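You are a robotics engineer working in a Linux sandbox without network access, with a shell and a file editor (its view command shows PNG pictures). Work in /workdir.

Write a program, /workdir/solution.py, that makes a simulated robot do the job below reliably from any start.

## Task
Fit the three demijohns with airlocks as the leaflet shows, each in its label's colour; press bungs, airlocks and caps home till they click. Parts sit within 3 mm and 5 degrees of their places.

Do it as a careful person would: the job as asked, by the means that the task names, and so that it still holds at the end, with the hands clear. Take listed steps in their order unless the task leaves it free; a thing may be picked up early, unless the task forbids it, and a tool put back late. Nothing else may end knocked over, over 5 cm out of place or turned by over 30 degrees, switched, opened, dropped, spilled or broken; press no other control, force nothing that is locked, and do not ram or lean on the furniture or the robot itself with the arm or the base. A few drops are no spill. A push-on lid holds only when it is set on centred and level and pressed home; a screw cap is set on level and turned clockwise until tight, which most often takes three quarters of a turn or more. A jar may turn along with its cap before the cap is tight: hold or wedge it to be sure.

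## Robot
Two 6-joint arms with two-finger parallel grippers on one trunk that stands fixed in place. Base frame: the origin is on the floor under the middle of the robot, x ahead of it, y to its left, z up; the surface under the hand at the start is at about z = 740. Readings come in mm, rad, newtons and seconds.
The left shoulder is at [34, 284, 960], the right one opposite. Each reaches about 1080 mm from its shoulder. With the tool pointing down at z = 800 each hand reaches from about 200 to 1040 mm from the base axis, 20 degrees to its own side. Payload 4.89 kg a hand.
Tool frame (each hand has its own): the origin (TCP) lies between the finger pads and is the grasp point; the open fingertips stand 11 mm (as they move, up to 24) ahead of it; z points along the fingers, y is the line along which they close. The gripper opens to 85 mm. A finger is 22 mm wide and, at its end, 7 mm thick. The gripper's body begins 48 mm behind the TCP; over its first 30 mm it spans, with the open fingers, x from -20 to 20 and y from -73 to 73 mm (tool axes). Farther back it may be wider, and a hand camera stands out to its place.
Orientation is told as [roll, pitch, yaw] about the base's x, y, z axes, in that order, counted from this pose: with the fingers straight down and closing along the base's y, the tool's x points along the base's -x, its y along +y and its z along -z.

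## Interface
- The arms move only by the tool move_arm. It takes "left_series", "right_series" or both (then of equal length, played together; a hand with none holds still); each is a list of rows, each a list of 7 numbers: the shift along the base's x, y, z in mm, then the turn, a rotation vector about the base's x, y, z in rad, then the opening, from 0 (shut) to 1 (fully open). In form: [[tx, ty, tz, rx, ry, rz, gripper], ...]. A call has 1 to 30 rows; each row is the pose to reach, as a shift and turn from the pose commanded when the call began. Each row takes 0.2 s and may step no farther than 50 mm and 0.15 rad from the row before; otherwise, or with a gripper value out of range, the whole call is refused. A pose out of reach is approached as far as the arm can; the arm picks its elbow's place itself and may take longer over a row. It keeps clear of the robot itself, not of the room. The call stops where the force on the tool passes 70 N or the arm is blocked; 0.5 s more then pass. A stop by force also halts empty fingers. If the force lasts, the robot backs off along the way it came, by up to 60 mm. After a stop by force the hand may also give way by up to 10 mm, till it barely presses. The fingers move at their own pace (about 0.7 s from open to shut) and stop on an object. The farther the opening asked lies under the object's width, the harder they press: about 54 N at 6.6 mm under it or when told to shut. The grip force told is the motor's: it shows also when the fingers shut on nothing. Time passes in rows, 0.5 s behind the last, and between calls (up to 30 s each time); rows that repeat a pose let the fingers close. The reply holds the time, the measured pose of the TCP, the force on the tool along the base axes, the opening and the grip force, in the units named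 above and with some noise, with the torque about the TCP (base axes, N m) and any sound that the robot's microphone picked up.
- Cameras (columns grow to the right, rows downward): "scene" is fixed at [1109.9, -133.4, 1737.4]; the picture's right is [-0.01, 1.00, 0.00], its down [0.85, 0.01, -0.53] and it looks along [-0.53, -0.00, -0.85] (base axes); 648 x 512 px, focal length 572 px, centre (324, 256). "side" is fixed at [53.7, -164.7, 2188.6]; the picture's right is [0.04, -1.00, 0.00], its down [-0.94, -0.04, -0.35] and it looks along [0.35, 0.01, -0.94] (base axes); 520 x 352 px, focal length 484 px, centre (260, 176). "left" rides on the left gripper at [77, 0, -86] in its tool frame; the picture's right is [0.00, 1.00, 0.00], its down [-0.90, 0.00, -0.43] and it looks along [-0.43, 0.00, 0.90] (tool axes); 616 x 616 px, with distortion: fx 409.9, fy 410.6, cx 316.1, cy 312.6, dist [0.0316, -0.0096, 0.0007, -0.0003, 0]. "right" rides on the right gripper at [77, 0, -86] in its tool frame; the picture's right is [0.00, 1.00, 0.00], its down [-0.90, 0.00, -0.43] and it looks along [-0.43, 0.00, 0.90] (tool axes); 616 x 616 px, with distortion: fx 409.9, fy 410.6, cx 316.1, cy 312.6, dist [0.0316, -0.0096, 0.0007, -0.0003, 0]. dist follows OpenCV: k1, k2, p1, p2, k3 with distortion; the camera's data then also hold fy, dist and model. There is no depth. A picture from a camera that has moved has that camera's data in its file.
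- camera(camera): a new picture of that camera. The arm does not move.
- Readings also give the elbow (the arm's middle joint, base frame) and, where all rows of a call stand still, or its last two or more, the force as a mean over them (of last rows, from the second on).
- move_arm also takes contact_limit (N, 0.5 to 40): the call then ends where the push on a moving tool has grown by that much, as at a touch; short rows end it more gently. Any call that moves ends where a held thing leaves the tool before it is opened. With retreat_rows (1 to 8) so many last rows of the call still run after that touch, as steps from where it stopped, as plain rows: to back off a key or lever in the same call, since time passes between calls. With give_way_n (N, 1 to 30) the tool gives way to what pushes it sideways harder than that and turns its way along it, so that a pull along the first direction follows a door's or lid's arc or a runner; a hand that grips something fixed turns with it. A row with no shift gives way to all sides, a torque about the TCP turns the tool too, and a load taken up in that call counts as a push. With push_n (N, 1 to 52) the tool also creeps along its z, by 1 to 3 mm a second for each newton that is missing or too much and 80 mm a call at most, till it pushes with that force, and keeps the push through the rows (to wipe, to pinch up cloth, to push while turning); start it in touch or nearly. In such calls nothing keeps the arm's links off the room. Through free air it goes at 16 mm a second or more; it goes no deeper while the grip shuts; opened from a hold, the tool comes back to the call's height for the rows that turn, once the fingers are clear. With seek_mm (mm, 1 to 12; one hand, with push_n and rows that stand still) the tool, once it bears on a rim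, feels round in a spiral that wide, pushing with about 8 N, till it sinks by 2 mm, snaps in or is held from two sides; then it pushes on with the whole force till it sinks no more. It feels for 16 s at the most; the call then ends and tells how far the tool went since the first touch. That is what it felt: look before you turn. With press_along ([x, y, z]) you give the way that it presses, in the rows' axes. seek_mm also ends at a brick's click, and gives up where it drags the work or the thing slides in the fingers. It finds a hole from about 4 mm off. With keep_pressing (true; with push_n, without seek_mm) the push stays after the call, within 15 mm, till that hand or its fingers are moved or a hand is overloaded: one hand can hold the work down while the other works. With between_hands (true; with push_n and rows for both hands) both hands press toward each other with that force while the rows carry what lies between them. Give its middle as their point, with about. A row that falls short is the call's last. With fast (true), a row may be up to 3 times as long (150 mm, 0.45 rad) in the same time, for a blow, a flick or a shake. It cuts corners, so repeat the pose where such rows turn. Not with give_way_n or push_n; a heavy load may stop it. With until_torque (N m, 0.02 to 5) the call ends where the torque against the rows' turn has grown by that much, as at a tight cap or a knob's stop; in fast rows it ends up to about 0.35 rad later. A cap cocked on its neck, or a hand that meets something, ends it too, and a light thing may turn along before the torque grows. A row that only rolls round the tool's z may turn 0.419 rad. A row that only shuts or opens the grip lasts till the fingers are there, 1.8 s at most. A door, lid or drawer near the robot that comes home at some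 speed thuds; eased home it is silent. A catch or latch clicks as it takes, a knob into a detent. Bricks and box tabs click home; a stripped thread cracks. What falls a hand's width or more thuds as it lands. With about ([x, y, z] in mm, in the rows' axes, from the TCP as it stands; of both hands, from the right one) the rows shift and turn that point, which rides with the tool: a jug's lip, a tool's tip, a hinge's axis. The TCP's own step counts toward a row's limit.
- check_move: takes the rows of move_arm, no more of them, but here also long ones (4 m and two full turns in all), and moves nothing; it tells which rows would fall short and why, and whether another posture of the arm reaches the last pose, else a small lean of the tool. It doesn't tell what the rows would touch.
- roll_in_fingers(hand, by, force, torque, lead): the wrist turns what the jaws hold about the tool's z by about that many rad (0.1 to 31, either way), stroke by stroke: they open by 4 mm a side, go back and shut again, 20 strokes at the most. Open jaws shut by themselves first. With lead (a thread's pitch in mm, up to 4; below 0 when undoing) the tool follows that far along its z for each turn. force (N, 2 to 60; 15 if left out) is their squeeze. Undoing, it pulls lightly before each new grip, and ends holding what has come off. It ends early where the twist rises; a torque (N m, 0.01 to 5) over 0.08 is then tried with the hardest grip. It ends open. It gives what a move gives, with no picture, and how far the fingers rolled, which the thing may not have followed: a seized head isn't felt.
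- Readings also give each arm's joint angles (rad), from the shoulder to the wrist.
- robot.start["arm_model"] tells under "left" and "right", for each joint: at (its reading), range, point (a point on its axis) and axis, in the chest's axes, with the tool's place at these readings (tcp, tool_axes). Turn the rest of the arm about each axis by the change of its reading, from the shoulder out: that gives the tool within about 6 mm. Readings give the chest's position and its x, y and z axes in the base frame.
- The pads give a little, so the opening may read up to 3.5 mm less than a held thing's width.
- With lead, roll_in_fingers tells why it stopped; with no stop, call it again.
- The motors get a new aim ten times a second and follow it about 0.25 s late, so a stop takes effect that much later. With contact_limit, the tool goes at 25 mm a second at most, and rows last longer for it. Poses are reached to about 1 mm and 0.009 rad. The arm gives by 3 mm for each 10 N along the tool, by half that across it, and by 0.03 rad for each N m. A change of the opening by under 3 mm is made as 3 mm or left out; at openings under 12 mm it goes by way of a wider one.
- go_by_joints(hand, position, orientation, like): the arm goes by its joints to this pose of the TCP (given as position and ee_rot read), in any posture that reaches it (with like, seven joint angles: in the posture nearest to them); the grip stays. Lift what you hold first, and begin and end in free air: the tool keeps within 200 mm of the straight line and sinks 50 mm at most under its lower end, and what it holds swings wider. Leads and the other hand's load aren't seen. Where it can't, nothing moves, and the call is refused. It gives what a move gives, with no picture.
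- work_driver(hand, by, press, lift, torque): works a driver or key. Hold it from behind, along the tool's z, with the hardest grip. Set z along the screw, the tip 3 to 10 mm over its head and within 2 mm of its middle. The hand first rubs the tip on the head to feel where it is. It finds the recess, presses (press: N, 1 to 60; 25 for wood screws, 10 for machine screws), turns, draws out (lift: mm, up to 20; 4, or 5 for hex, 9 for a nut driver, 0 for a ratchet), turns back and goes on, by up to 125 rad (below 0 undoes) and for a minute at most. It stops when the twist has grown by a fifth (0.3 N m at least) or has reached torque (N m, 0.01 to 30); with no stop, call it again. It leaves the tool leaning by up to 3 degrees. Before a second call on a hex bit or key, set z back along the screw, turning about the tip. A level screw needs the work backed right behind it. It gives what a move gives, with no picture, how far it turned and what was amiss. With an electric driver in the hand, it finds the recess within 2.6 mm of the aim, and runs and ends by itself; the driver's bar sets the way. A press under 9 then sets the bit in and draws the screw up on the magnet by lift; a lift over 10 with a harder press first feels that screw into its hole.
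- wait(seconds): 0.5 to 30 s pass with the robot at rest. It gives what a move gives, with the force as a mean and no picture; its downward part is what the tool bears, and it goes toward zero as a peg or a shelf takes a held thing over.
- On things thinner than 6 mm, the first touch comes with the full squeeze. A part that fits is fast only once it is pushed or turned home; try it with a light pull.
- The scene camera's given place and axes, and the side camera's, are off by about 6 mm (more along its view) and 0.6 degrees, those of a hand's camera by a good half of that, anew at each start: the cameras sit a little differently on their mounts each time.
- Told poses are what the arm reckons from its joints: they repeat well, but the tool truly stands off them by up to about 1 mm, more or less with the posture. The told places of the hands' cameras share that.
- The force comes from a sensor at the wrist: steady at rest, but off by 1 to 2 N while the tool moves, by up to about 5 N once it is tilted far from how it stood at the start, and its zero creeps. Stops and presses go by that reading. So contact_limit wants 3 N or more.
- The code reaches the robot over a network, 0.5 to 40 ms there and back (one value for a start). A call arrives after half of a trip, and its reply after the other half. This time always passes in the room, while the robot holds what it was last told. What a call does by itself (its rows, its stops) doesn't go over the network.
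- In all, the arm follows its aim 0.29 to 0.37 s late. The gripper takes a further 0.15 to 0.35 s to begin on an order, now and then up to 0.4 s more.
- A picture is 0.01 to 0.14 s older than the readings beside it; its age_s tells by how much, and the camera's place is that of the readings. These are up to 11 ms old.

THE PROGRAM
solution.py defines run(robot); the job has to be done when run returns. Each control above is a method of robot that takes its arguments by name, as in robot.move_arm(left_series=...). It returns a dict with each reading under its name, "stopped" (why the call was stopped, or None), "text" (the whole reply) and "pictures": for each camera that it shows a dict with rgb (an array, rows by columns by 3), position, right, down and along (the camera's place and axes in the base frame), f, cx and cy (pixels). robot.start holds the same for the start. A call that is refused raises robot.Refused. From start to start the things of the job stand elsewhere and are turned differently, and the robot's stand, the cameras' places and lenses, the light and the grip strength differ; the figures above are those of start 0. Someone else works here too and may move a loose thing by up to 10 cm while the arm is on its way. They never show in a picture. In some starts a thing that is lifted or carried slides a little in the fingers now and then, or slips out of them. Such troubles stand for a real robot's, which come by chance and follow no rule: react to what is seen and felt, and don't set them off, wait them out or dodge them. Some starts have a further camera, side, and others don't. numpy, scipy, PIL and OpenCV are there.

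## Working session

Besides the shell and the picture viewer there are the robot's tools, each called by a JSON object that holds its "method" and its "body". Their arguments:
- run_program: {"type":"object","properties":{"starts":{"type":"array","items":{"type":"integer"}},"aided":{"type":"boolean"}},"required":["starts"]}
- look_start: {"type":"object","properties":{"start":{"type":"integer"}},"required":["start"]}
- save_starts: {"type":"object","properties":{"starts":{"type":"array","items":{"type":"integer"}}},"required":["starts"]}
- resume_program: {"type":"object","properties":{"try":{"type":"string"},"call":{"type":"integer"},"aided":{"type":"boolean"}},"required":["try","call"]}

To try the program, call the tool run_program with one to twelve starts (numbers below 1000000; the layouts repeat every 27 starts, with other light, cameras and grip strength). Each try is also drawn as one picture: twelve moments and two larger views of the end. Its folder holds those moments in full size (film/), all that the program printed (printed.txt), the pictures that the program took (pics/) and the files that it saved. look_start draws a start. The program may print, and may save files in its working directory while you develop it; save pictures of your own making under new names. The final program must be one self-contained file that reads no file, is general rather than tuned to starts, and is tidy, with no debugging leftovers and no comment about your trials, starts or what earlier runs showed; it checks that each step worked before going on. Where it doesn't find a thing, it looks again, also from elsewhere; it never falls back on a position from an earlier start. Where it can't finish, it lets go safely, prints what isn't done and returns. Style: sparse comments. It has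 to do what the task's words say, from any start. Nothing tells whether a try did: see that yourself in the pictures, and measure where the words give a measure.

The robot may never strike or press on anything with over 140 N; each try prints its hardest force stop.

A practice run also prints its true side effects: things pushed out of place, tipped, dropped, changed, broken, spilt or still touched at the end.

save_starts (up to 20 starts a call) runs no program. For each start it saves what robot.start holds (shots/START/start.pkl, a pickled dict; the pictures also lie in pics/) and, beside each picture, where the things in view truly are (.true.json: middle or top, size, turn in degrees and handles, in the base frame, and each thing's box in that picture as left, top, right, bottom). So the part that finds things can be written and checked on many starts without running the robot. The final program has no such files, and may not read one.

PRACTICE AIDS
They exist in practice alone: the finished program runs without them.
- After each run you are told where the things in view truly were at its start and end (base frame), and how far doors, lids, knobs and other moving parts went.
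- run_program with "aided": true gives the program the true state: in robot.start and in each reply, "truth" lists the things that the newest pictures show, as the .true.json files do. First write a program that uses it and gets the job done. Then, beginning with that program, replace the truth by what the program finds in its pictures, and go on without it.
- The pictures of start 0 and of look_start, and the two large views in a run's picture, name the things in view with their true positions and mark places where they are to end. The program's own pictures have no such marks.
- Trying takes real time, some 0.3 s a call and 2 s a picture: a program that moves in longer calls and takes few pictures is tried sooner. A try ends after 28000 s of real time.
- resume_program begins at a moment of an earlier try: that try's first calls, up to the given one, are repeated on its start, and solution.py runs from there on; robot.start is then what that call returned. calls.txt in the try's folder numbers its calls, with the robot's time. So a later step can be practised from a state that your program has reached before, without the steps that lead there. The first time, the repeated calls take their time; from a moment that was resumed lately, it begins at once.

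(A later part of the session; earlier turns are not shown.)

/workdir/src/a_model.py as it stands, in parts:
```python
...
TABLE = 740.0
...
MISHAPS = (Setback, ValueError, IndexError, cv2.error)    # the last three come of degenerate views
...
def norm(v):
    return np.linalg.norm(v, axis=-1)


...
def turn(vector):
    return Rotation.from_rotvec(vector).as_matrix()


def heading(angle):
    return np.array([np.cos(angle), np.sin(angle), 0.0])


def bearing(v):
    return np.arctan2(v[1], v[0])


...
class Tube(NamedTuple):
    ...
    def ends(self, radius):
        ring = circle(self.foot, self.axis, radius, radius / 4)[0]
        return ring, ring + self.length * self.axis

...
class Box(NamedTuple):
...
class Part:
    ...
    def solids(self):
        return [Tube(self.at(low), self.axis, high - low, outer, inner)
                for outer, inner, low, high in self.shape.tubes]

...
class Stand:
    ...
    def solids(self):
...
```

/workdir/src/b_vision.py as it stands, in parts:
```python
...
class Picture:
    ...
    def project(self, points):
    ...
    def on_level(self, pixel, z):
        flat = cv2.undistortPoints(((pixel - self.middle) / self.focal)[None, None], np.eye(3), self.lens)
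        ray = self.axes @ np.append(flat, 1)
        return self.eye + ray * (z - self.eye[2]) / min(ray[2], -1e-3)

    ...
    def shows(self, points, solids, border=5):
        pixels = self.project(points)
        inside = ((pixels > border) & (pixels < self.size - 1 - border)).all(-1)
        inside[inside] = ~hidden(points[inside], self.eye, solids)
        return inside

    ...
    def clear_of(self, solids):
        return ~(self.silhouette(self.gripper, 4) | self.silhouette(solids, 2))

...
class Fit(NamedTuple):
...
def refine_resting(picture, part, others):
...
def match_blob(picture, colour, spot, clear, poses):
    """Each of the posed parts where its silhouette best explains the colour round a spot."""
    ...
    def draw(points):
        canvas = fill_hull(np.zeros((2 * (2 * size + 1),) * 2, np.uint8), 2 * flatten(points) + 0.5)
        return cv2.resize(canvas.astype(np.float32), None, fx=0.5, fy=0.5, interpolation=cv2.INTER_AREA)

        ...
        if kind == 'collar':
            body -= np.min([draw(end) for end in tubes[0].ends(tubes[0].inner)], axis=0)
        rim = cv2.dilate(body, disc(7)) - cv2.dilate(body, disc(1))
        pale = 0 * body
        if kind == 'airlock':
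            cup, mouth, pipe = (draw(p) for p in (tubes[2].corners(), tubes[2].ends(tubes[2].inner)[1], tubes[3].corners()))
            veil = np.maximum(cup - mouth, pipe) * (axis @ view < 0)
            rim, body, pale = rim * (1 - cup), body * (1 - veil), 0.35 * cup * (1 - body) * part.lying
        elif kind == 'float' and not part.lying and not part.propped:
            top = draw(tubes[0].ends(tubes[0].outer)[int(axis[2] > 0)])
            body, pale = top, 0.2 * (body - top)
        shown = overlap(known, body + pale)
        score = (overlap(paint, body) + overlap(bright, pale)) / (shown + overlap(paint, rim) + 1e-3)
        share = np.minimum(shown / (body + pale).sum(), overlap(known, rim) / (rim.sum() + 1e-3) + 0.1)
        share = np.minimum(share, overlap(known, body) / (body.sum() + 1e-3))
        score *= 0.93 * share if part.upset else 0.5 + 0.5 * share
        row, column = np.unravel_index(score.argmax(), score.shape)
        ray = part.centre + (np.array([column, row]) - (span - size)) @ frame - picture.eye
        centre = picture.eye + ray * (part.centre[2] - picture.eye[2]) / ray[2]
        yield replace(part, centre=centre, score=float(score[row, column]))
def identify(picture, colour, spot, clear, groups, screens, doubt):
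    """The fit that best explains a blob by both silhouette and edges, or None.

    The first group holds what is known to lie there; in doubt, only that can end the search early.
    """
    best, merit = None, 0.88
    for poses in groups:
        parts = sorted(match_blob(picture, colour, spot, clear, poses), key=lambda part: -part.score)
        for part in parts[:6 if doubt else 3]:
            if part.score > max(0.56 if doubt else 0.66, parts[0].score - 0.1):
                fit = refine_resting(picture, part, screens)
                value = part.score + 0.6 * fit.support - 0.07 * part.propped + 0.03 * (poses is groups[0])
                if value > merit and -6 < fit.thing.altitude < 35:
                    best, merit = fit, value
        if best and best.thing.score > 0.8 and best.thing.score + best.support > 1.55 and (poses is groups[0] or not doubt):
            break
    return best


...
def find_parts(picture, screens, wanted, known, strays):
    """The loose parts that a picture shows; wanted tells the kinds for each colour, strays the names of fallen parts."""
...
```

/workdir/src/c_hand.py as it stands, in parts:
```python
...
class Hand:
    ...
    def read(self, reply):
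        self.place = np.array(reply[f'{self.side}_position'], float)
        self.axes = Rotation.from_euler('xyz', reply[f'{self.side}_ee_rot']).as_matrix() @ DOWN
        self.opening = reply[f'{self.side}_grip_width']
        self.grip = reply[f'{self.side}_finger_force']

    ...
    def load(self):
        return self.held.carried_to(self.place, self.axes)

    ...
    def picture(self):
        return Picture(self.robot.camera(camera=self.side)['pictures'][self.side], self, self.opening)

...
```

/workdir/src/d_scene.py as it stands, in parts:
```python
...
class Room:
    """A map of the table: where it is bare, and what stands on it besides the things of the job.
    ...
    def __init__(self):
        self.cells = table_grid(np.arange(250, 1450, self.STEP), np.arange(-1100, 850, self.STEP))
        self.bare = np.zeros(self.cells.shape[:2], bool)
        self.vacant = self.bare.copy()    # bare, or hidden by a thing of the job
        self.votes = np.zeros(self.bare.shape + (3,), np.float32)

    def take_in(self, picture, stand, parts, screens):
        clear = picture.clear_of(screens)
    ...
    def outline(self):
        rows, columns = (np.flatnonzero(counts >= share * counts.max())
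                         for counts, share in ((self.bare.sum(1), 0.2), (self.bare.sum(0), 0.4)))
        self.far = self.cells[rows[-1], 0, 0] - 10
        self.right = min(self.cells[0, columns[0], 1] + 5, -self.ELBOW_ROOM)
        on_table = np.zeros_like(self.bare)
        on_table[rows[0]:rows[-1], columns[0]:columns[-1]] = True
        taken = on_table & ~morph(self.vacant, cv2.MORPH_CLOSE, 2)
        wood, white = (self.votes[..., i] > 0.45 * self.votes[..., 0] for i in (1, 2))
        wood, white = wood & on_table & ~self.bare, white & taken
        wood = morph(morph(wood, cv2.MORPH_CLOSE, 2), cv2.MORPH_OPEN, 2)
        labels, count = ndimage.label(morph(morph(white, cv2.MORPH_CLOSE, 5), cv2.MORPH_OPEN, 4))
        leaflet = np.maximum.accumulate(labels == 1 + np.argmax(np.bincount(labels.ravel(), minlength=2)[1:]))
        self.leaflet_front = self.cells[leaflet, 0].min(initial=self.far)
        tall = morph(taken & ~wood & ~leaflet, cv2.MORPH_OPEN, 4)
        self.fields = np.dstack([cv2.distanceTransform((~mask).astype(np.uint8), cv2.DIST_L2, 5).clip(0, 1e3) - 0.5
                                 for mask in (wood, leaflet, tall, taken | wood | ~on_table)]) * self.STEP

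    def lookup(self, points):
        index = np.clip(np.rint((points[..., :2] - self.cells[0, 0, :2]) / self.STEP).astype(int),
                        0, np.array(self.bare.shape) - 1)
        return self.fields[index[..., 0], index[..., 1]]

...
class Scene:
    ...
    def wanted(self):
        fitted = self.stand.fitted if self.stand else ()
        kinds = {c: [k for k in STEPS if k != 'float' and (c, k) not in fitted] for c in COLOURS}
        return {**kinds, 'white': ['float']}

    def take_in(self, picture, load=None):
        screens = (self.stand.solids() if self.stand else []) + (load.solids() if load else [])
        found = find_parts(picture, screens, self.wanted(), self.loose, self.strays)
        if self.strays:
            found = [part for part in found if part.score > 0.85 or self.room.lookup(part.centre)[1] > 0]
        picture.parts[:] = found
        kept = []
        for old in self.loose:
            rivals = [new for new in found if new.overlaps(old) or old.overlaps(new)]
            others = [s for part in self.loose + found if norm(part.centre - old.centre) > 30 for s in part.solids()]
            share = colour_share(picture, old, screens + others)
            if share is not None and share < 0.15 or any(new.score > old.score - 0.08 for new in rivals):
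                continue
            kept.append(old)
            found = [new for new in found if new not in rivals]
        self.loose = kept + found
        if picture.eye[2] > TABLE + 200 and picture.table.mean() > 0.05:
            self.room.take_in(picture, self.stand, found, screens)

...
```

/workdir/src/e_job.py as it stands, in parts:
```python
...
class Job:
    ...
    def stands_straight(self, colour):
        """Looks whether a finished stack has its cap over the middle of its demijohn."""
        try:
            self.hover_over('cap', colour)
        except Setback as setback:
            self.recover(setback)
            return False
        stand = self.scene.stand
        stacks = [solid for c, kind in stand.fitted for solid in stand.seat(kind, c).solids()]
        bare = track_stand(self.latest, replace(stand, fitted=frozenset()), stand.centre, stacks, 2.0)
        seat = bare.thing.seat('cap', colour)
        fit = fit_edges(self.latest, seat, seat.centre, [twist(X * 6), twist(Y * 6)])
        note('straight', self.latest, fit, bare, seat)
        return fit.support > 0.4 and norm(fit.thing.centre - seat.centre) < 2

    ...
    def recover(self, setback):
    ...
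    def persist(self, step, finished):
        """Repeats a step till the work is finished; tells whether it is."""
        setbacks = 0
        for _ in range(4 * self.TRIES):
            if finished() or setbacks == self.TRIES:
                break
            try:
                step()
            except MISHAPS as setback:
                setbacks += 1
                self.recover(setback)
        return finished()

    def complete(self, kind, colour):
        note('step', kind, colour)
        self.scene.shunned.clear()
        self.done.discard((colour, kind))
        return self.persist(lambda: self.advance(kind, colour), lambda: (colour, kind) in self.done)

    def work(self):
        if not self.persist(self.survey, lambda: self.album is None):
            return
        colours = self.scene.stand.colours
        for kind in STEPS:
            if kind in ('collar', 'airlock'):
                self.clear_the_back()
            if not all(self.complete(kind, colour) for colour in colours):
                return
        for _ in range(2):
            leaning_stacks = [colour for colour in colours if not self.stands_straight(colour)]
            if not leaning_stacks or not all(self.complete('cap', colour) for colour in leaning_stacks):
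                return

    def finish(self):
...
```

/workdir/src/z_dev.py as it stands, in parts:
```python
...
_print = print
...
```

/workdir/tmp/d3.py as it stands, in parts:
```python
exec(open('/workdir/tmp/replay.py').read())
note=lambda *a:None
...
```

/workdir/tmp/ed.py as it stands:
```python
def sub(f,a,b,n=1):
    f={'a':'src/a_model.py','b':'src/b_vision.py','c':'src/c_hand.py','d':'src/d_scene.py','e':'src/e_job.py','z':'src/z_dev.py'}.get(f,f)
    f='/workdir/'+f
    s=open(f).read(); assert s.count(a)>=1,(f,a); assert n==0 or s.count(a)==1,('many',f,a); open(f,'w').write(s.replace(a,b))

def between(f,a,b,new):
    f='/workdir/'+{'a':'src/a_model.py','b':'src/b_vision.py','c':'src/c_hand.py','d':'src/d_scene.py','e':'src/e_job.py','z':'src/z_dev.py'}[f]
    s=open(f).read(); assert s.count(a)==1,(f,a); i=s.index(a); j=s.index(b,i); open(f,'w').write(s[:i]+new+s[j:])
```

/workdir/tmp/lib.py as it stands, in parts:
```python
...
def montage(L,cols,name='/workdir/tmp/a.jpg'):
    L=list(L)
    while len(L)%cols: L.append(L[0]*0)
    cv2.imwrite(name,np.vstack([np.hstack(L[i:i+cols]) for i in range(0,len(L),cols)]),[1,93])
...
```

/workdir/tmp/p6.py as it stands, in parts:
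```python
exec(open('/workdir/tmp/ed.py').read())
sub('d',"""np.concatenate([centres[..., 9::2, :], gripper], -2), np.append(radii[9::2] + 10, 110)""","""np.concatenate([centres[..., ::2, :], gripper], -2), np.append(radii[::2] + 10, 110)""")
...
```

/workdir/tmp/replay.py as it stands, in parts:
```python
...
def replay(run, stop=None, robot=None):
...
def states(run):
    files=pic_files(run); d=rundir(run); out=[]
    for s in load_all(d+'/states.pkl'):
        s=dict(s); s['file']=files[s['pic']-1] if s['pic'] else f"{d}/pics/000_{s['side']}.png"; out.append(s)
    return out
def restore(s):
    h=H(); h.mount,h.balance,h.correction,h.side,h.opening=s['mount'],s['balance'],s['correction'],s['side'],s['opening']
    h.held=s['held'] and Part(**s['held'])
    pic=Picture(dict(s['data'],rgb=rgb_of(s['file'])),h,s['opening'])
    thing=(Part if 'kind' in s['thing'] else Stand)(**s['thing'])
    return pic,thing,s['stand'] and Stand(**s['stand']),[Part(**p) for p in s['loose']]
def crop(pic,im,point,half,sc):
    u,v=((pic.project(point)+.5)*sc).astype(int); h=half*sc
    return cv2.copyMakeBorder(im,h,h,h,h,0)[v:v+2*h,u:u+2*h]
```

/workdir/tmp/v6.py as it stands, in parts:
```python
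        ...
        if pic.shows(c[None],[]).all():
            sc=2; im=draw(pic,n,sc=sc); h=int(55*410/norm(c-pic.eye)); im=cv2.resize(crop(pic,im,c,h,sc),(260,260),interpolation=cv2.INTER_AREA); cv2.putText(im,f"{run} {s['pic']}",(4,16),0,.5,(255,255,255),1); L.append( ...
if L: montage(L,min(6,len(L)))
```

```bash
cd /workdir; cat > tmp/d4.py <<'E'
exec(open('/workdir/tmp/replay.py').read())
note=lambda *a:None
L=[]
for arg in sys.argv[1:]:
  run,*pics=arg.split(','); seen=set()
  for s in states(run):
    if str(s['pic']) not in pics or s['pic'] in seen: continue
    seen.add(s['pic']); pic,t,st,lo=restore(s)
    for tp in [t for t in s['truth'] if 'float' in t['name'] and t['centre'][2]<753]:
        c=np.array(tp['centre'],float); clear=pic.clear_of(st.solids()); out=[]; fits=[]
        for poses in ([Part('float','white',Z,Z)],[Part('float','white',Z,heading(a)) for a in np.arange(12)*np.pi/12]):
            ps=sorted(match_blob(pic,'white',pic.on_level(pic.project(c),TABLE+15),clear,poses),key=lambda p:-p.score)[:4]
            f=max((refine_resting(pic,p,st.solids()) for p in ps),key=lambda f:f.support); out.append(f'{f.thing.score:.2f}/{f.support:.2f}'); fits.append(f.thing)
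        _print(run,s['pic'],'upright',out[0],'lying',out[1],np.degrees(bearing(fits[1].axis)).round(),tp['yaw'])
        if pic.shows(c[None],[]).all():
            sc=3; im=draw(pic,fits[:1],sc=sc,col=(0,0,255)); im=draw(pic,fits[1:],im,sc=sc); h=int(35*410/norm(c-pic.eye)); im=cv2.resize(crop(pic,im,c,h,sc),(260,260),interpolation=cv2.INTER_AREA); cv2.putText(im,f"{run} {s['pic']}",(4,16),0,.5,(255,255,255),1); L.append(im)
montage(L,6)
E
python tmp/d4.py 22:14,88,89,90,91,92,93,119,120,121,122,134,135 20:9,87,89,93 21:15,100,101,102
```

```text
22:14 88 upright 0.00/0.03 lying 0.00/0.06 -5.0 -132.0
22:14 89 upright 0.73/0.42 lying 0.82/0.77 138.0 -132.0
22:14 90 upright 0.90/0.55 lying 0.72/0.85 138.0 -132.0
22:14 91 upright 0.90/0.64 lying 0.63/0.89 138.0 -132.0
22:14 92 upright 0.78/0.34 lying 0.86/0.90 138.0 -132.0
22:14 93 upright 0.89/0.53 lying 0.66/0.82 138.0 -132.0
22:14 119 upright 0.92/0.64 lying 0.69/0.81 87.0 178.0
22:14 120 upright 0.81/0.49 lying 0.58/0.84 88.0 178.0
22:14 121 upright 0.71/0.25 lying 0.80/0.86 88.0 178.0
22:14 122 upright 0.86/0.52 lying 0.72/0.88 87.0 178.0
22:14 134 upright 0.80/0.53 lying 0.57/0.95 88.0 178.0
22:14 135 upright 0.70/0.30 lying 0.90/0.66 88.0 178.0
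20:9 87 upright 0.96/0.74 lying 0.90/0.82 138.0 49.0
20:9 89 upright 0.70/0.26 lying 0.70/0.70 140.0 49.0
20:9 93 upright 0.69/0.25 lying 0.72/0.83 139.0 49.0
21:15 100 upright 0.69/0.35 lying 0.72/0.77 36.0 126.0
21:15 101 upright 0.63/0.24 lying 0.62/0.71 36.0 126.0
21:15 102 upright 0.69/0.31 lying 0.73/0.79 36.0 126.0
```

View /workdir/tmp/a.jpg

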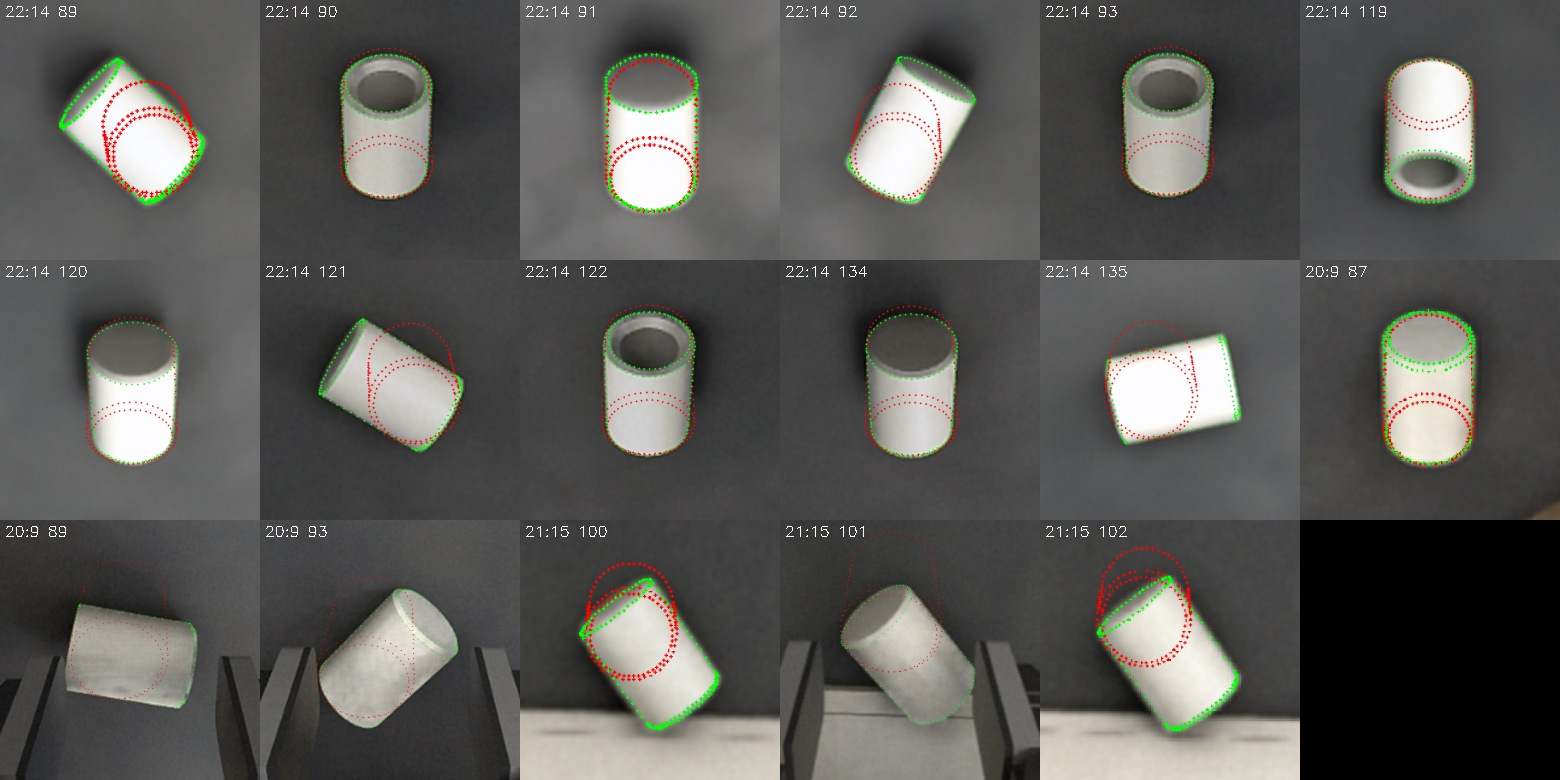

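```bash
cd /workdir; cat > tmp/e1.py <<'E'
exec(open('/workdir/tmp/ed.py').read())
sub('b',"""        elif kind == 'float' and not part.lying and not part.propped:
            top = draw(tubes[0].ends(tubes[0].outer)[int(axis[2] > 0)])
            body, pale = top, 0.2 * (body - top)
""","""        elif kind == 'float':    # only what faces up is bright for certain
            end = draw(tubes[0].ends(tubes[0].outer)[int(axis @ view < 0)])
            lit = body - end if part.lying else end
            body, pale = lit, 0.2 * (body - lit)
""")
sub('b',"best, merit = None, 0.88","best, merit = None, 0.95")
sub('b',"part.score + 0.6 * fit.support - 0.07 * part.propped + 0.03 * (poses is groups[0])","part.score + 0.8 * fit.support - 0.1 * part.propped + 0.05 * (poses is groups[0])")
sub('d',"""        found = find_parts(picture, screens, self.wanted(), self.loose, self.strays)
""","""        wanted = self.wanted()
        self.loose = [part for part in self.loose if part.kind in wanted[part.colour]]
        found = find_parts(picture, screens, wanted, self.loose, self.strays)
""")
sub('e',"""            if not all(self.complete(kind, colour) for colour in colours):
                return
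        for _ in range(2):
            leaning_stacks = [colour for colour in colours if not self.stands_straight(colour)]
            if not leaning_stacks or not all(self.complete('cap', colour) for colour in leaning_stacks):
                return
""","""            colours = [colour for colour in colours if self.complete(kind, colour)]
        for _ in range(2):
            leaning_stacks = [colour for colour in colours if not self.stands_straight(colour)]
            colours = [colour for colour in leaning_stacks if self.complete('cap', colour)]
""")
sub('e',"""        except Setback as setback:
            self.recover(setback)
            return False
""","""        except MISHAPS as setback:
            self.recover(setback)
            return False
""")
E
python tmp/e1.py; python tmp/d4.py 22:14,89,90,91,92,93,119,120,121,122,134,135 20:9,87,89,93 21:15,100,101,102 & python tmp/v3.py > tmp/o1.txt; wait; cat tmp/o1.txt; python tmp/v6.py 22:14,white_float,89,90,91,120,134 20:9,white_float,87,89,93 21:15,white_float,100,101,102 21:18,white_float,73,77 15:2,red_bung,53,54,56 20:7,yellow_cap,116,117,124
```

```text
22:14 89 upright 0.73/0.42 lying 0.84/0.77 138.0 -132.0
22:14 90 upright 0.90/0.55 lying 0.86/0.85 138.0 -132.0
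22:14 91 upright 0.90/0.64 lying 0.75/0.89 138.0 -132.0
22:14 92 upright 0.78/0.34 lying 0.89/0.90 138.0 -132.0
22:14 93 upright 0.89/0.53 lying 0.71/0.83 138.0 -132.0
22:14 119 upright 0.92/0.64 lying 0.74/0.81 87.0 178.0
22:14 120 upright 0.81/0.49 lying 0.80/0.84 88.0 178.0
22:14 121 upright 0.71/0.25 lying 0.90/0.86 88.0 178.0
22:14 122 upright 0.86/0.52 lying 0.74/0.88 87.0 178.0
22:14 134 upright 0.80/0.53 lying 0.74/0.95 88.0 178.0
22:14 135 upright 0.70/0.30 lying 0.90/0.66 88.0 178.0
20:9 87 upright 0.96/0.74 lying 0.89/0.82 138.0 49.0
20:9 89 upright 0.70/0.26 lying 0.70/0.70 140.0 49.0
20:9 93 upright 0.69/0.25 lying 0.72/0.83 139.0 49.0
21:15 100 upright 0.69/0.35 lying 0.72/0.77 36.0 126.0
21:15 101 upright 0.63/0.24 lying 0.59/0.33 22.0 126.0
21:15 102 upright 0.69/0.31 lying 0.72/0.79 36.0 126.0
13 MISS left blue airlock [ 97.75 389.41]
19 BAD left white float 0.67 | blue collar [-138.21  343.58    5.2 ] [0.01 1.   0.  ] [422.36  22.16]
20 BAD right red bung 0.67 | red cap [-6.92 -1.06  4.  ] [0. 0. 1.] [212.23 446.76]
27 BAD right yellow bung 0.73 | yellow cap [-4.49 10.44  4.  ] [0. 0. 1.] [  5.79 190.53]
30 BAD left white float 0.71 | white float [-2.14 19.27  0.5 ] [0. 0. 1.] [ 16.07 181.13]
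33 BAD right white float 0.69 | blue airlock [-12.73  17.82  -7.8 ] [0.88 0.48 0.  ] [192.52 383.28]
39 BAD left white float 0.96 | white float [  4.97 -15.34   0.5 ] [0. 0. 1.] [ 55.29 293.87]
45 BAD right white float 0.7 | red airlock [26.53 -2.33 -7.8 ] [0.34 0.94 0.  ] [383.35 366.  ]
46 BAD left white float 0.66 | yellow airlock [ 2.11 23.52 -7.8 ] [1.   0.07 0.  ] [ 35.   309.08]
collar [0.72 0.79 0.87 0.94]
bung [0.7  0.87 0.96 0.99]
airlock [0.66 0.71 0.9  0.95]
float [0.76 0.84 0.95 0.99]
cap [0.72 0.82 0.98 0.99]
1.2693490931328306 4.292431354522705
22:14 89 d432 [ 473. -216.  751.] tilt 90 -> white float 0.89/0.77 err [-0.63  0.66  0.2 ] tilt 90  0.9s
22:14 90 d225 [ 473. -216.  751.] tilt 90 -> white float 0.86/0.91 err [-1.8  0.3  0.2] tilt 90  1.2s
22:14 91 d393 [ 473. -216.  751.] tilt 90 -> white float 0.87/0.82 err [-1.18  0.79  0.2 ] tilt 90  1.0s
22:14 120 d208 [448.  -1. 751.] tilt 90 -> white float 0.83/0.84 err [-0.49  2.19  0.2 ] tilt 90  1.7s
22:14 134 d225 [448.  -1. 751.] tilt 90 -> white float 0.88/0.89 err [-0.37 -0.72  0.2 ] tilt 90  1.6s
20:9 87 d277 [387.  22. 755.] tilt 0 1.0s
20:9 87 d510 [790. -94. 755.] tilt 0 1.0s
20:9 87 d365 [ 548. -152.  751.] tilt 90 -> white float 0.97/0.74 err [-2.94  1.72  4.5 ] tilt 0  1.0s
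20:9 89 d284 [387.  22. 755.] tilt 0 1.3s
20:9 89 d324 [790. -94. 755.] tilt 0 1.3s
20:9 89 d132 [ 548. -152.  751.] tilt 90 -> white float 0.75/0.70 err [0.82 1.58 0.2 ] tilt 90  1.3s
20:9 93 d219 [387.  22. 755.] tilt 0 1.2s
20:9 93 d339 [790. -94. 755.] tilt 0 1.2s
20:9 93 d134 [ 548. -152.  751.] tilt 90 -> white float 0.78/0.83 err [ 1.95 -0.17  0.2 ] tilt 90  1.3s
21:15 100 d397 [ 906. -204.  751.] tilt 90 1.4s
21:15 101 d148 [ 906. -204.  751.] tilt 90 -> white float 0.67/0.75 err [1.66 0.05 0.2 ] tilt 90  3.5s
21:15 102 d361 [ 906. -204.  751.] tilt 90 1.3s
21:18 73 d382 [743. -97. 751.] tilt 90 -> white float 0.79/0.63 err [1.68 2.62 6.92] tilt 44 P 2.6s
21:18 77 d369 [743. -97. 751.] tilt 90 -> white float 0.67/0.69 err [0.26 1.9  0.2 ] tilt 90  2.0s
15:2 53 d466 [746.  75. 757.] tilt 64 -> red bung 0.89/0.80 err [ 0.37 -0.03  1.68] tilt 64  2.1s
15:2 54 d315 [746.  75. 757.] tilt 64 -> red bung 0.90/0.74 err [-0.77  2.25  1.68] tilt 64  4.5s
15:2 56 d128 [746.  75. 757.] tilt 64 -> red bung 0.90/0.52 err [ 0.47  5.55 -0.24] tilt 31 P 3.0s
20:7 116 d412 [ 595. -151.  759.] tilt 24 -> yellow cap 0.82/0.70 err [-0.71  0.74 -1.77] tilt 25 P 1.2s
20:7 117 d378 [ 595. -151.  759.] tilt 24 -> yellow cap 0.71/0.53 err [ 1.07  0.16 -0.53] tilt 38 P 1.2s
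20:7 124 d396 [ 595. -151.  759.] tilt 24 -> yellow cap 0.73/0.54 err [ 6.05  0.84 -8.5 ] tilt 0  1.1s
```

```bash
cd /workdir; cat > tmp/e1.py <<'E'
exec(open('/workdir/tmp/ed.py').read())
sub('d',"""        found = find_parts(picture, screens, wanted, self.loose, self.strays)
        if self.strays:
            found = [part for part in found if part.score > 0.85 or self.room.lookup(part.centre)[1] > 0]
        picture.parts[:] = found
""","""        leaflet = self.room.leaflet if self.strays else []
        found = picture.parts[:] = find_parts(picture, screens + leaflet, wanted, self.loose, self.strays)
""")
sub('d',"""        self.leaflet_front = self.cells[leaflet, 0].min(initial=self.far)
""","""        self.leaflet_front = self.cells[leaflet, 0].min(initial=self.far)
        if count:
            middle, size, angle = cv2.minAreaRect(self.cells[leaflet, :2].astype(np.float32))
            self.leaflet = [Box(np.append(middle, TABLE), turn(Z * np.radians(angle)), np.append(size, 0) / 2 + 2)]
""")
sub('d',"""        self.votes = np.zeros(self.bare.shape + (3,), np.float32)
""","""        self.votes = np.zeros(self.bare.shape + (3,), np.float32)
        self.leaflet = []    # the part of the table that it hides, as a flat solid
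""")
E
python tmp/e1.py; cat > tmp/d5.py <<'E'
exec(open('/workdir/tmp/replay.py').read())
note=lambda *a:None
D=pickle.load(open('/workdir/tmp/s15.pkl','rb')); r=Room(); r.__dict__.update(D['room']); r.vacant=r.bare.copy(); r.outline(); _print(r.leaflet)
seen=set()
for s in states('21:15'):
    if s['pic'] in (86,87,88,89,90,100,101,102,107) and s['pic'] not in seen:
        seen.add(s['pic']); pic,t,st,lo=restore(s); t0=time.time()
        F=find_parts(pic,st.solids()+r.leaflet,{'white':['float']},[],{'white float'})
        _print(s['pic'],[(p.centre.round(),round(p.score,2),p.lying) for p in F],round(time.time()-t0,1))
E
python tmp/d5.py
```

```text
[Box(centre=array([1185. ,  -62.5,  740. ]), axes=array([[ 0., -1.,  0.],
       [ 1.,  0.,  0.],
       [ 0.,  0.,  1.]]), half=array([214.5, 262. ,   2. ]))]
86 [(array([ 907., -205.,  751.]), 0.69, True)] 1.4
87 [(array([ 569., -338.,  756.]), 0.96, False)] 1.4
88 [(array([ 907., -203.,  751.]), 0.7, True)] 1.0
89 [] 1.0
90 [(array([ 901., -202.,  769.]), 0.7, True)] 1.8
100 [(array([ 907., -204.,  751.]), 0.73, True)] 3.3
101 [(array([ 898., -209.,  753.]), 0.73, False)] 1.2
102 [(array([ 907., -204.,  751.]), 0.75, True)] 3.3
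107 [] 0.5
```

```bash
cd /workdir; wc -l src/*.py; cat tmp/build.sh; cat src/a_model.py
```

```text
   457 src/a_model.py
   463 src/b_vision.py
   100 src/c_hand.py
   462 src/d_scene.py
   607 src/e_job.py
   108 src/z_dev.py
  2197 total
cd /workdir
if [ "$1" = final ]; then cat src/[a-y]_*.py | grep -v '^ *note(' > solution.py; else cat src/*.py > solution.py; fi
python -m py_compile solution.py && (python -m pyflakes solution.py 2>/dev/null; true)
"""Fits three demijohns with collar, bung, airlock, bell float and dust cap.

Lengths are in mm, angles in rad and places in the base frame, unless said otherwise.
"""
import itertools
import re
from collections import Counter
from contextlib import suppress
from copy import copy
from dataclasses import dataclass, replace
from functools import cached_property, lru_cache
from typing import NamedTuple

import cv2
import numpy as np
from scipy import ndimage
from scipy.optimize import least_squares
from scipy.sparse.csgraph import dijkstra
from scipy.spatial.transform import Rotation

X, Y, Z = np.eye(3)
DOWN = np.diag([-1.0, 1.0, -1.0])
TABLE = 740.0
WIDEST, PRESSING = 85.0, 24.0    # openings of the gripper
STEEP = -0.62                    # the tool's z points down at least this much when it takes a part
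SURE = 0.8                       # the score from which a sighting counts as certain
COLOURS = ('red', 'yellow', 'blue')


class Setback(Exception):
    """A step did not work out and has to be tried afresh."""


class Astray(Setback):
    """The stand seems not to be where it was."""


class Blocked(Setback):
    """There is no free grasp of a part."""


class Awkward(Setback):
    """The part lies in the fingers so that it can't be fitted."""


MISHAPS = (Setback, ValueError, IndexError, cv2.error)    # the last three come of degenerate views


# ---------------------------------------------------------------- geometry

def norm(v):
    return np.linalg.norm(v, axis=-1)


def unit(v):
    return v / np.maximum(norm(v), 1e-9)[..., None]


def turn(vector):
    return Rotation.from_rotvec(vector).as_matrix()


def heading(angle):
    return np.array([np.cos(angle), np.sin(angle), 0.0])


def bearing(v):
    return np.arctan2(v[1], v[0])


def crosswise(axis):
    a = unit(np.cross(axis, X if abs(axis[0]) < 0.7 else Y))
    return a, np.cross(axis, a)


def angle_between(a, b):
    return np.arccos(np.clip(a @ b, -1, 1))


def turn_between(a, b):
    """Rotation vectors that take the axes a to the axes b."""
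    return Rotation.from_matrix(b @ np.swapaxes(a, -1, -2)).as_rotvec()


def table_grid(xs, ys):
    return np.stack([*np.meshgrid(xs, ys, indexing='ij'), np.full((len(xs), len(ys)), TABLE)], -1)


def slab(start, ray, low, high):
    ray = np.where(abs(ray) < 1e-9, 1e-9, ray)
    a, b = (low - start) / ray, (high - start) / ray
    return np.minimum(a, b), np.maximum(a, b)


def circle(centre, axis, radius, step=2.0):
    """Points and tangents."""
    angle = np.linspace(0, 2 * np.pi, max(12, int(2 * np.pi * radius / step)), endpoint=False)
    a, b = crosswise(axis)
    radial = np.outer(np.cos(angle), a) + np.outer(np.sin(angle), b)
    return centre + radius * radial, np.cross(axis, radial)


def line(a, b, step=2.0):
    """Points and tangents."""
    count = max(1, int(norm(b - a) / step))
    return (a + np.outer((np.arange(count) + 0.5) / count, b - a), np.tile(unit(b - a), (count, 1)))


def joined(curves):
    return tuple(np.concatenate(column) for column in zip(*curves))


class Tube(NamedTuple):
    foot: np.ndarray
    axis: np.ndarray
    length: float
    outer: float
    inner: float = 0.0

    def ends(self, radius):
        ring = circle(self.foot, self.axis, radius, radius / 4)[0]
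        return ring, ring + self.length * self.axis

    def corners(self):
        return np.concatenate(self.ends(self.outer))

    def distance(self, points):
        d = points - self.foot
        along = d @ self.axis
        radial = norm(d - along[..., None] * self.axis) - self.outer
        axial = np.maximum(-along, along - self.length)
        return (np.hypot(np.maximum(radial, 0), np.maximum(axial, 0))
                + np.minimum(np.maximum(radial, axial), 0))

    def hides(self, points, eye, skin=0.3):
        start, ray = points - self.foot, eye - points
        height, rise = start @ self.axis, ray @ self.axis
        a, b = start - np.outer(height, self.axis), ray - np.outer(rise, self.axis)
        first, last = np.clip(slab(height, rise, skin, self.length - skin), 0, 1)
        nearest = np.clip(-(a * b).sum(-1) / ((b * b).sum(-1) + 1e-9), first, last)
        least, *ends = (norm(a + t[:, None] * b) for t in (nearest, first, last))
        return (first < last) & (least < self.outer - skin) & (np.maximum(*ends) > self.inner + skin)

    def flanks(self, eye):
        """The two straight lines of the outline."""
        flat = eye - self.foot - self.axis * ((eye - self.foot) @ self.axis)
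        if norm(flat) < 1.2 * self.outer:
            return []
        cos, u = self.outer / norm(flat), unit(flat)
        feet = [self.foot + self.outer * (cos * u + s * np.sqrt(1 - cos ** 2) * np.cross(self.axis, u))
                for s in (-1, 1)]
        return [line(foot, foot + self.length * self.axis) for foot in feet]


class Box(NamedTuple):
    centre: np.ndarray
    axes: np.ndarray
    half: np.ndarray

    def lattice(self, step):
        grids = [np.linspace(-h, h, int(np.ceil(2 * h / step)) + 1) for h in self.half]
        return self.centre + np.array(list(itertools.product(*grids))) @ self.axes.T

    def corners(self):
        return self.lattice(1e4)

    def distance(self, points):
        d = abs((points - self.centre) @ self.axes) - self.half
        return norm(np.maximum(d, 0)) + np.minimum(d.max(-1), 0)

    def hides(self, points, eye, skin=0.3):
        first, last = slab((points - self.centre) @ self.axes, (eye - points) @ self.axes,
                           skin - self.half, self.half - skin)
        return np.maximum(first.max(-1), 0) < np.minimum(last.min(-1), 1)


def hidden(points, eye, solids):
    result = np.zeros(len(points), bool)
    for solid in solids:
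        result |= solid.hides(points, eye)
    return result


# ---------------------------------------------------------------- the things of the job

class Kind(NamedTuple):
    tubes: tuple    # (outer radius, inner radius, from, to), counted from the foot
    rims: tuple     # (radius, height) of the edges that show
    radius: float
    length: float
    seat: float     # height of the foot over the table once fitted
    mouth: float    # height of the foot over the table where it begins to engage
    entered: float  # how far above its seat it may be pushed without feeling round first
    proud: float    # how far above its seat it may be let go
    depth: float    # how far below its top the fingers may reach while it is fitted
    squeeze: float  # how far under its width the fingers are told to close
    push: float     # N, while it is held; 0 for a part that does not click

    @property
    def travel(self):
        return self.mouth - self.seat

    @property
    def poised(self):
        """How far above its seat it leaves the mouth in view."""
        return max(self.travel + 6, 26)


KINDS = {
    'collar': Kind(((27, 21.5, 0, 12),), ((27, 0), (27, 12), (21.5, 0), (21.5, 12)),
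                   27, 12, 152, 174, 0, 4, 10.5, 5, 0),
    'bung': Kind(((14, 6, 0, 14), (19, 6, 14, 28)), ((19, 13.5), (19, 28), (6.7, 28), (12.5, 0)),
                 19, 28, 160, 174, 11.5, 9, 13, 8, 20),
    'airlock': Kind(((5.2, 0, 0, 20), (19, 0, 20, 32), (19, 16, 32, 64), (5, 0, 32, 68)),
                    ((19, 20), (19, 32), (19, 64), (16, 64)), 19, 68, 168, 188, 14, 4, 36, 8, 50),
    'float': Kind(((11.2, 0, 0, 29.7), (10, 0, 29.7, 31)), ((11.2, 0), (11.2, 29.7), (10, 31)),
                  11, 31, 208, 236, 0, 9, 8, 4, 0),
    'cap': Kind(((23, 0, 0, 19), (21, 0, 19, 21)), ((23, 0), (23, 19), (21, 21)),
                23, 21, 225, 232, 9, 3.5, 17, 9, 45),
}
STEPS = tuple(KINDS)


@dataclass(frozen=True, eq=False)
class Part:
    kind: str
    colour: str
    centre: np.ndarray
    axis: np.ndarray    # from its foot to its top
    score: float = 1.0
    propped: bool = False    # whether it leans or lies on something other than the table

    def __str__(self):
        return f'{self.colour} {self.kind}'

    @property
    def shape(self):
        return KINDS[self.kind]

    @property
    def lying(self):
        return bool(abs(self.axis[2]) < 0.7)

    @property
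    def upset(self):
        """Airlocks are laid out on their sides, the other parts upright."""
        return not self.lying if self.kind == 'airlock' else bool(self.axis[2] < 0.7)

    @property
    def endwise(self):
        """In the tool frame: whether the fingers close on its two ends."""
        return bool(abs(self.axis[1]) > 0.9)

    @property
    def width(self):
        """In the tool frame: its size between the fingers."""
        return self.shape.length if self.endwise else 2 * self.shape.radius

    def at(self, height):
        return self.centre + (height - self.shape.length / 2) * self.axis

    def moved(self, shift, spin, pivot):
        R = turn(spin)
        return replace(self, centre=pivot + R @ (self.centre - pivot) + shift, axis=R @ self.axis)

    def seen_from(self, place, axes):
        return replace(self, centre=(self.centre - place) @ axes, axis=self.axis @ axes)

    def carried_to(self, place, axes):
        return replace(self, centre=place + axes @ self.centre, axis=axes @ self.axis)

    def solids(self):
        return [Tube(self.at(low), self.axis, high - low, outer, inner)
                for outer, inner, low, high in self.shape.tubes]

    @property
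    def altitude(self):
        """The height of its lowest point over the table."""
        return min(min(tube.foot[2], tube.foot[2] + tube.length * self.axis[2]) - tube.outer * norm(self.axis[:2])
                   for tube in self.solids()) - TABLE

    def resting_at(self, spot):
        return replace(self, centre=np.append(spot[:2], self.centre[2] - self.altitude))

    def overlaps(self, other):
        points = np.vstack([other.centre] + [tube.corners() for tube in other.solids()])
        return norm(other.centre - self.centre) < 20 or min(tube.distance(points).min() for tube in self.solids()) < -5

    def edges(self, eye):
        rims = [circle(self.at(height), self.axis, radius, min(2.0, radius / 8))
                for radius, height in self.shape.rims]
        return joined(rims + [f for tube in self.solids()[:3] for f in tube.flanks(eye)])


@dataclass(frozen=True, eq=False)
class Stand:
    centre: np.ndarray
    yaw: float          # the row of demijohns runs along the y of this heading
    colours: tuple
    fitted: frozenset = frozenset()    # (colour, kind)
    focus: str = ''     # the one demijohn whose edges count

    SPACING = 120.0
    BOARD = np.array([60.0, 185.0, 5.0])
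    BELLY = ((55, 10, 100), (53, 100, 110), (49, 110, 120), (44, 120, 129), (36, 129, 142))
    NECK = ((28, 0, 142, 152), (19, 15, 152, 174))

    @property
    def axes(self):
        return turn(Z * self.yaw)

    @property
    def top(self):
        return TABLE + max([174] + [KINDS[k].seat + KINDS[k].length for _, k in self.fitted])

    def jar(self, colour):
        return self.centre + self.axes[:, 1] * self.SPACING * (self.colours.index(colour) - 1)

    def seat(self, kind, colour):
        shape = KINDS[kind]
        return Part(kind, 'white' if kind == 'float' else colour,
                    self.jar(colour) + Z * (shape.seat + shape.length / 2), Z)

    def hull(self, margin=0.0):
        height = (self.top - TABLE) / 2
        return Box(self.centre + Z * height, self.axes, np.append(self.BOARD[:2] + margin, height))

    def with_parts(self, parts):
        return replace(self, fitted=self.fitted | set(parts))

    def without(self, kind, colour):
        return replace(self, fitted=self.fitted - {(colour, kind)})

    def moved(self, shift, spin, pivot):
        return replace(self, centre=pivot + turn(spin) @ (self.centre - pivot) + shift,
                       yaw=self.yaw + spin[2])

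    def neck(self, colour):
        return [Tube(self.jar(colour) + Z * low, Z, high - low, outer, inner)
                for outer, inner, low, high in self.NECK]

    def solids(self):
        solids = [Box(self.centre + Z * self.BOARD[2], self.axes, self.BOARD)]
        solids += [Box(self.centre + self.axes @ [0, y, 40], self.axes, np.array([35.0, 5, 30]))
                   for y in self.SPACING * (np.arange(4) - 1.5)]
        for colour in self.colours:
            solids += [Tube(self.jar(colour) + Z * low, Z, high - low, radius)
                       for radius, low, high in self.BELLY] + self.neck(colour)
        return solids + [s for colour, kind in self.fitted for s in self.seat(kind, colour).solids()]

    def edges(self, eye):
        corners = [self.centre + self.axes @ (self.BOARD * [x, y, 2])
                   for x, y in ((-1, -1), (1, -1), (1, 1), (-1, 1))]
        curves = [] if self.focus else [line(corners[i - 1], corners[i], 5.0) for i in range(4)]
        for colour in [self.focus] if self.focus else self.colours:
            rims = [(19, 174), (15, 174)] * ((colour, 'bung') not in self.fitted)
            rims += [(28, 152)] * ((colour, 'collar') not in self.fitted)
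            curves += [circle(self.jar(colour) + Z * height, Z, radius) for radius, height in rims]
            curves += [f for tube in self.neck(colour) for f in tube.flanks(eye)]
            curves += [self.seat(kind, colour).edges(eye) for kind in ('bung', 'airlock', 'cap')
                       if (colour, kind) in self.fitted]
        return joined(curves)


# ---------------------------------------------------------------- the robot's shape

def fingertip(opening):
    """How far the fingertips stand ahead of the TCP."""
    return np.sqrt(57.5 ** 2 - (opening / 2 - 5.7) ** 2) - 33.0


def gripper_boxes(opening):
    """In the tool frame: the two pads, the other links, and the camera with its fittings."""
    h, tip = opening / 2, fingertip(opening)
    knee, crank = (h + 25, tip - 50), (58 + 0.07 * opening, -63 - 0.29 * opening)
    bars = [((h + 3.5, tip), (h + 3.5, tip - 38), 3.5, 11), ((h + 9.5, tip - 6), (h + 9.5, tip - 44), 3.5, 10),
            ((h + 2, tip - 43), (h + 30, tip - 51), 7, 15), (knee, crank, 7, 12),
            ((h + 7, tip - 44), (13, -78), 7, 20), ((0, -60), (30, -60), 12, 20)]
    boxes = []
    for (a, b, thick, wide), side in itertools.product(bars, (1, -1)):
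        a, b = np.array([0, side * a[0], a[1]]), np.array([0, side * b[0], b[1]])
        along = unit(b - a)
        boxes.append(Box((a + b) / 2, np.stack([X, np.cross(along, X), along], 1),
                         np.array([wide, thick, norm(b - a) / 2])))
    return boxes + [Box(np.array([-44.0, 0, -104]), np.eye(3), np.array([13.0, 18, 22])),
                    Box(np.array([81.0, 0, -98]), turn(-Y * 0.44), np.array([14.0, 18, 13]))]


@lru_cache(maxsize=64)
def gripper_points(opening, step):
    """Points in the fingertips, and in the rest of the gripper."""
    clouds = [box.lattice(step) for box in gripper_boxes(opening)]
    return np.concatenate(clouds[:4]), np.concatenate(clouds[4:])


class Kinematics:
    """Closed-form model of one arm, elbow up.

    A posture is (heading, shoulder, elbow, wrist rise, wrist side tilt, tool roll).
    """

    def __init__(self, model, chest):
        point, axis = np.array(model['point']), np.array(model['axis'])
        lateral = axis[1]
        self.base = point[0] + chest
        self.upper = norm(np.cross(point[3] - point[1], lateral))
        self.fore = norm(np.cross(point[4] - point[3], lateral))
        self.offset = (point[5] - point[0]) @ lateral
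        self.upper_offset = (point[1] - point[0]) @ lateral
        self.wrist = abs((point[6] - point[5]) @ axis[5])
        self.tool = abs((np.array(model['tcp']) - point[5]) @ axis[6])
        self.limit = np.array(model['range'])[:, 1]

    def inverse(self, place, axes):
        """Postures for poses, and whether each is comfortably within reach."""
        z = axes[..., 2]
        d = place - self.tool * z - self.base
        flat = np.maximum(np.hypot(d[..., 0], d[..., 1]), abs(self.offset))
        head = np.arctan2(d[..., 1], d[..., 0]) - np.arcsin(self.offset / flat)
        u = np.stack([np.cos(head), np.sin(head), 0 * head], -1)
        n = np.cross(Z, u)
        a = unit(np.cross(z, n))
        rise = np.arctan2(a[..., 2], (a * u).sum(-1))
        side = np.arcsin(np.clip((z * n).sum(-1), -1, 1))
        roll = np.arctan2((axes[..., 1] * a).sum(-1), -(axes[..., 0] * a).sum(-1))
        e = d - self.wrist * a
        out, up = (e * u).sum(-1), e[..., 2]
        bend = (out ** 2 + up ** 2 - self.upper ** 2 - self.fore ** 2) / (2 * self.upper * self.fore)
        elbow = np.arccos(np.clip(bend, -1, 1))
        shoulder = np.arctan2(out, up) - np.arctan2(self.fore * np.sin(elbow),
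                                                    self.upper + self.fore * np.cos(elbow))
        ok = ((abs(head) < 1.6) & (shoulder > -0.7) & (shoulder < self.limit[1] - 0.1)
              & (elbow > 0.28) & (elbow < self.limit[3] - 0.25) & (flat > abs(self.offset) + 90)
              & (shoulder + elbow + rise < self.limit[4] - 0.2) & (rise > -1.0) & (rise < 1.85)
              & (abs(side) < 1.0) & (abs(roll) < self.limit[6] - 0.06))
        return np.stack([head, shoulder, elbow, rise, side, roll], -1), ok

    def forward(self, posture):
        """Tool place, tool axes, and the centres and radii of balls that fill the arm."""
        head, shoulder, elbow, rise, side, roll = (v[..., None] for v in np.moveaxis(posture, -1, 0))
        u = np.cos(head) * X + np.sin(head) * Y
        n = np.cross(Z, u)
        knee = self.base + self.upper * (np.sin(shoulder) * u + np.cos(shoulder) * Z)
        fore = np.sin(shoulder + elbow) * u + np.cos(shoulder + elbow) * Z
        wrist1 = knee + self.fore * fore
        a = np.cos(rise) * u + np.sin(rise) * Z
        wrist2 = wrist1 + self.offset * n
        wrist3 = wrist2 + self.wrist * a
        z = np.cos(side) * np.cross(n, a) + np.sin(side) * n
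        x = np.sin(roll) * np.cross(a, z) - np.cos(roll) * a
        upper, housing = self.upper_offset * n, 0.3 * self.offset * n
        links = [(self.base + upper, knee + upper, 58, 10), (knee + upper, knee, 60, 4), (knee, wrist1, 43, 12),
                 (wrist1 + 30 * fore - housing, wrist1 + 30 * fore + housing, 55, 2), (wrist1 - housing, wrist2, 44, 5),
                 (wrist2 - 12 * a, wrist3 + 8 * a, 44, 5), (wrist3 - 20 * z, wrist3 + 132 * z, 41, 8)]
        balls = np.concatenate([np.linspace(p, q, count, axis=-2) for p, q, _, count in links], -2)
        radii = np.concatenate([[radius] * count for _, _, radius, count in links])
        return wrist3 + self.tool * z, np.stack([x, np.cross(z, x), z], -1), balls, radii
```

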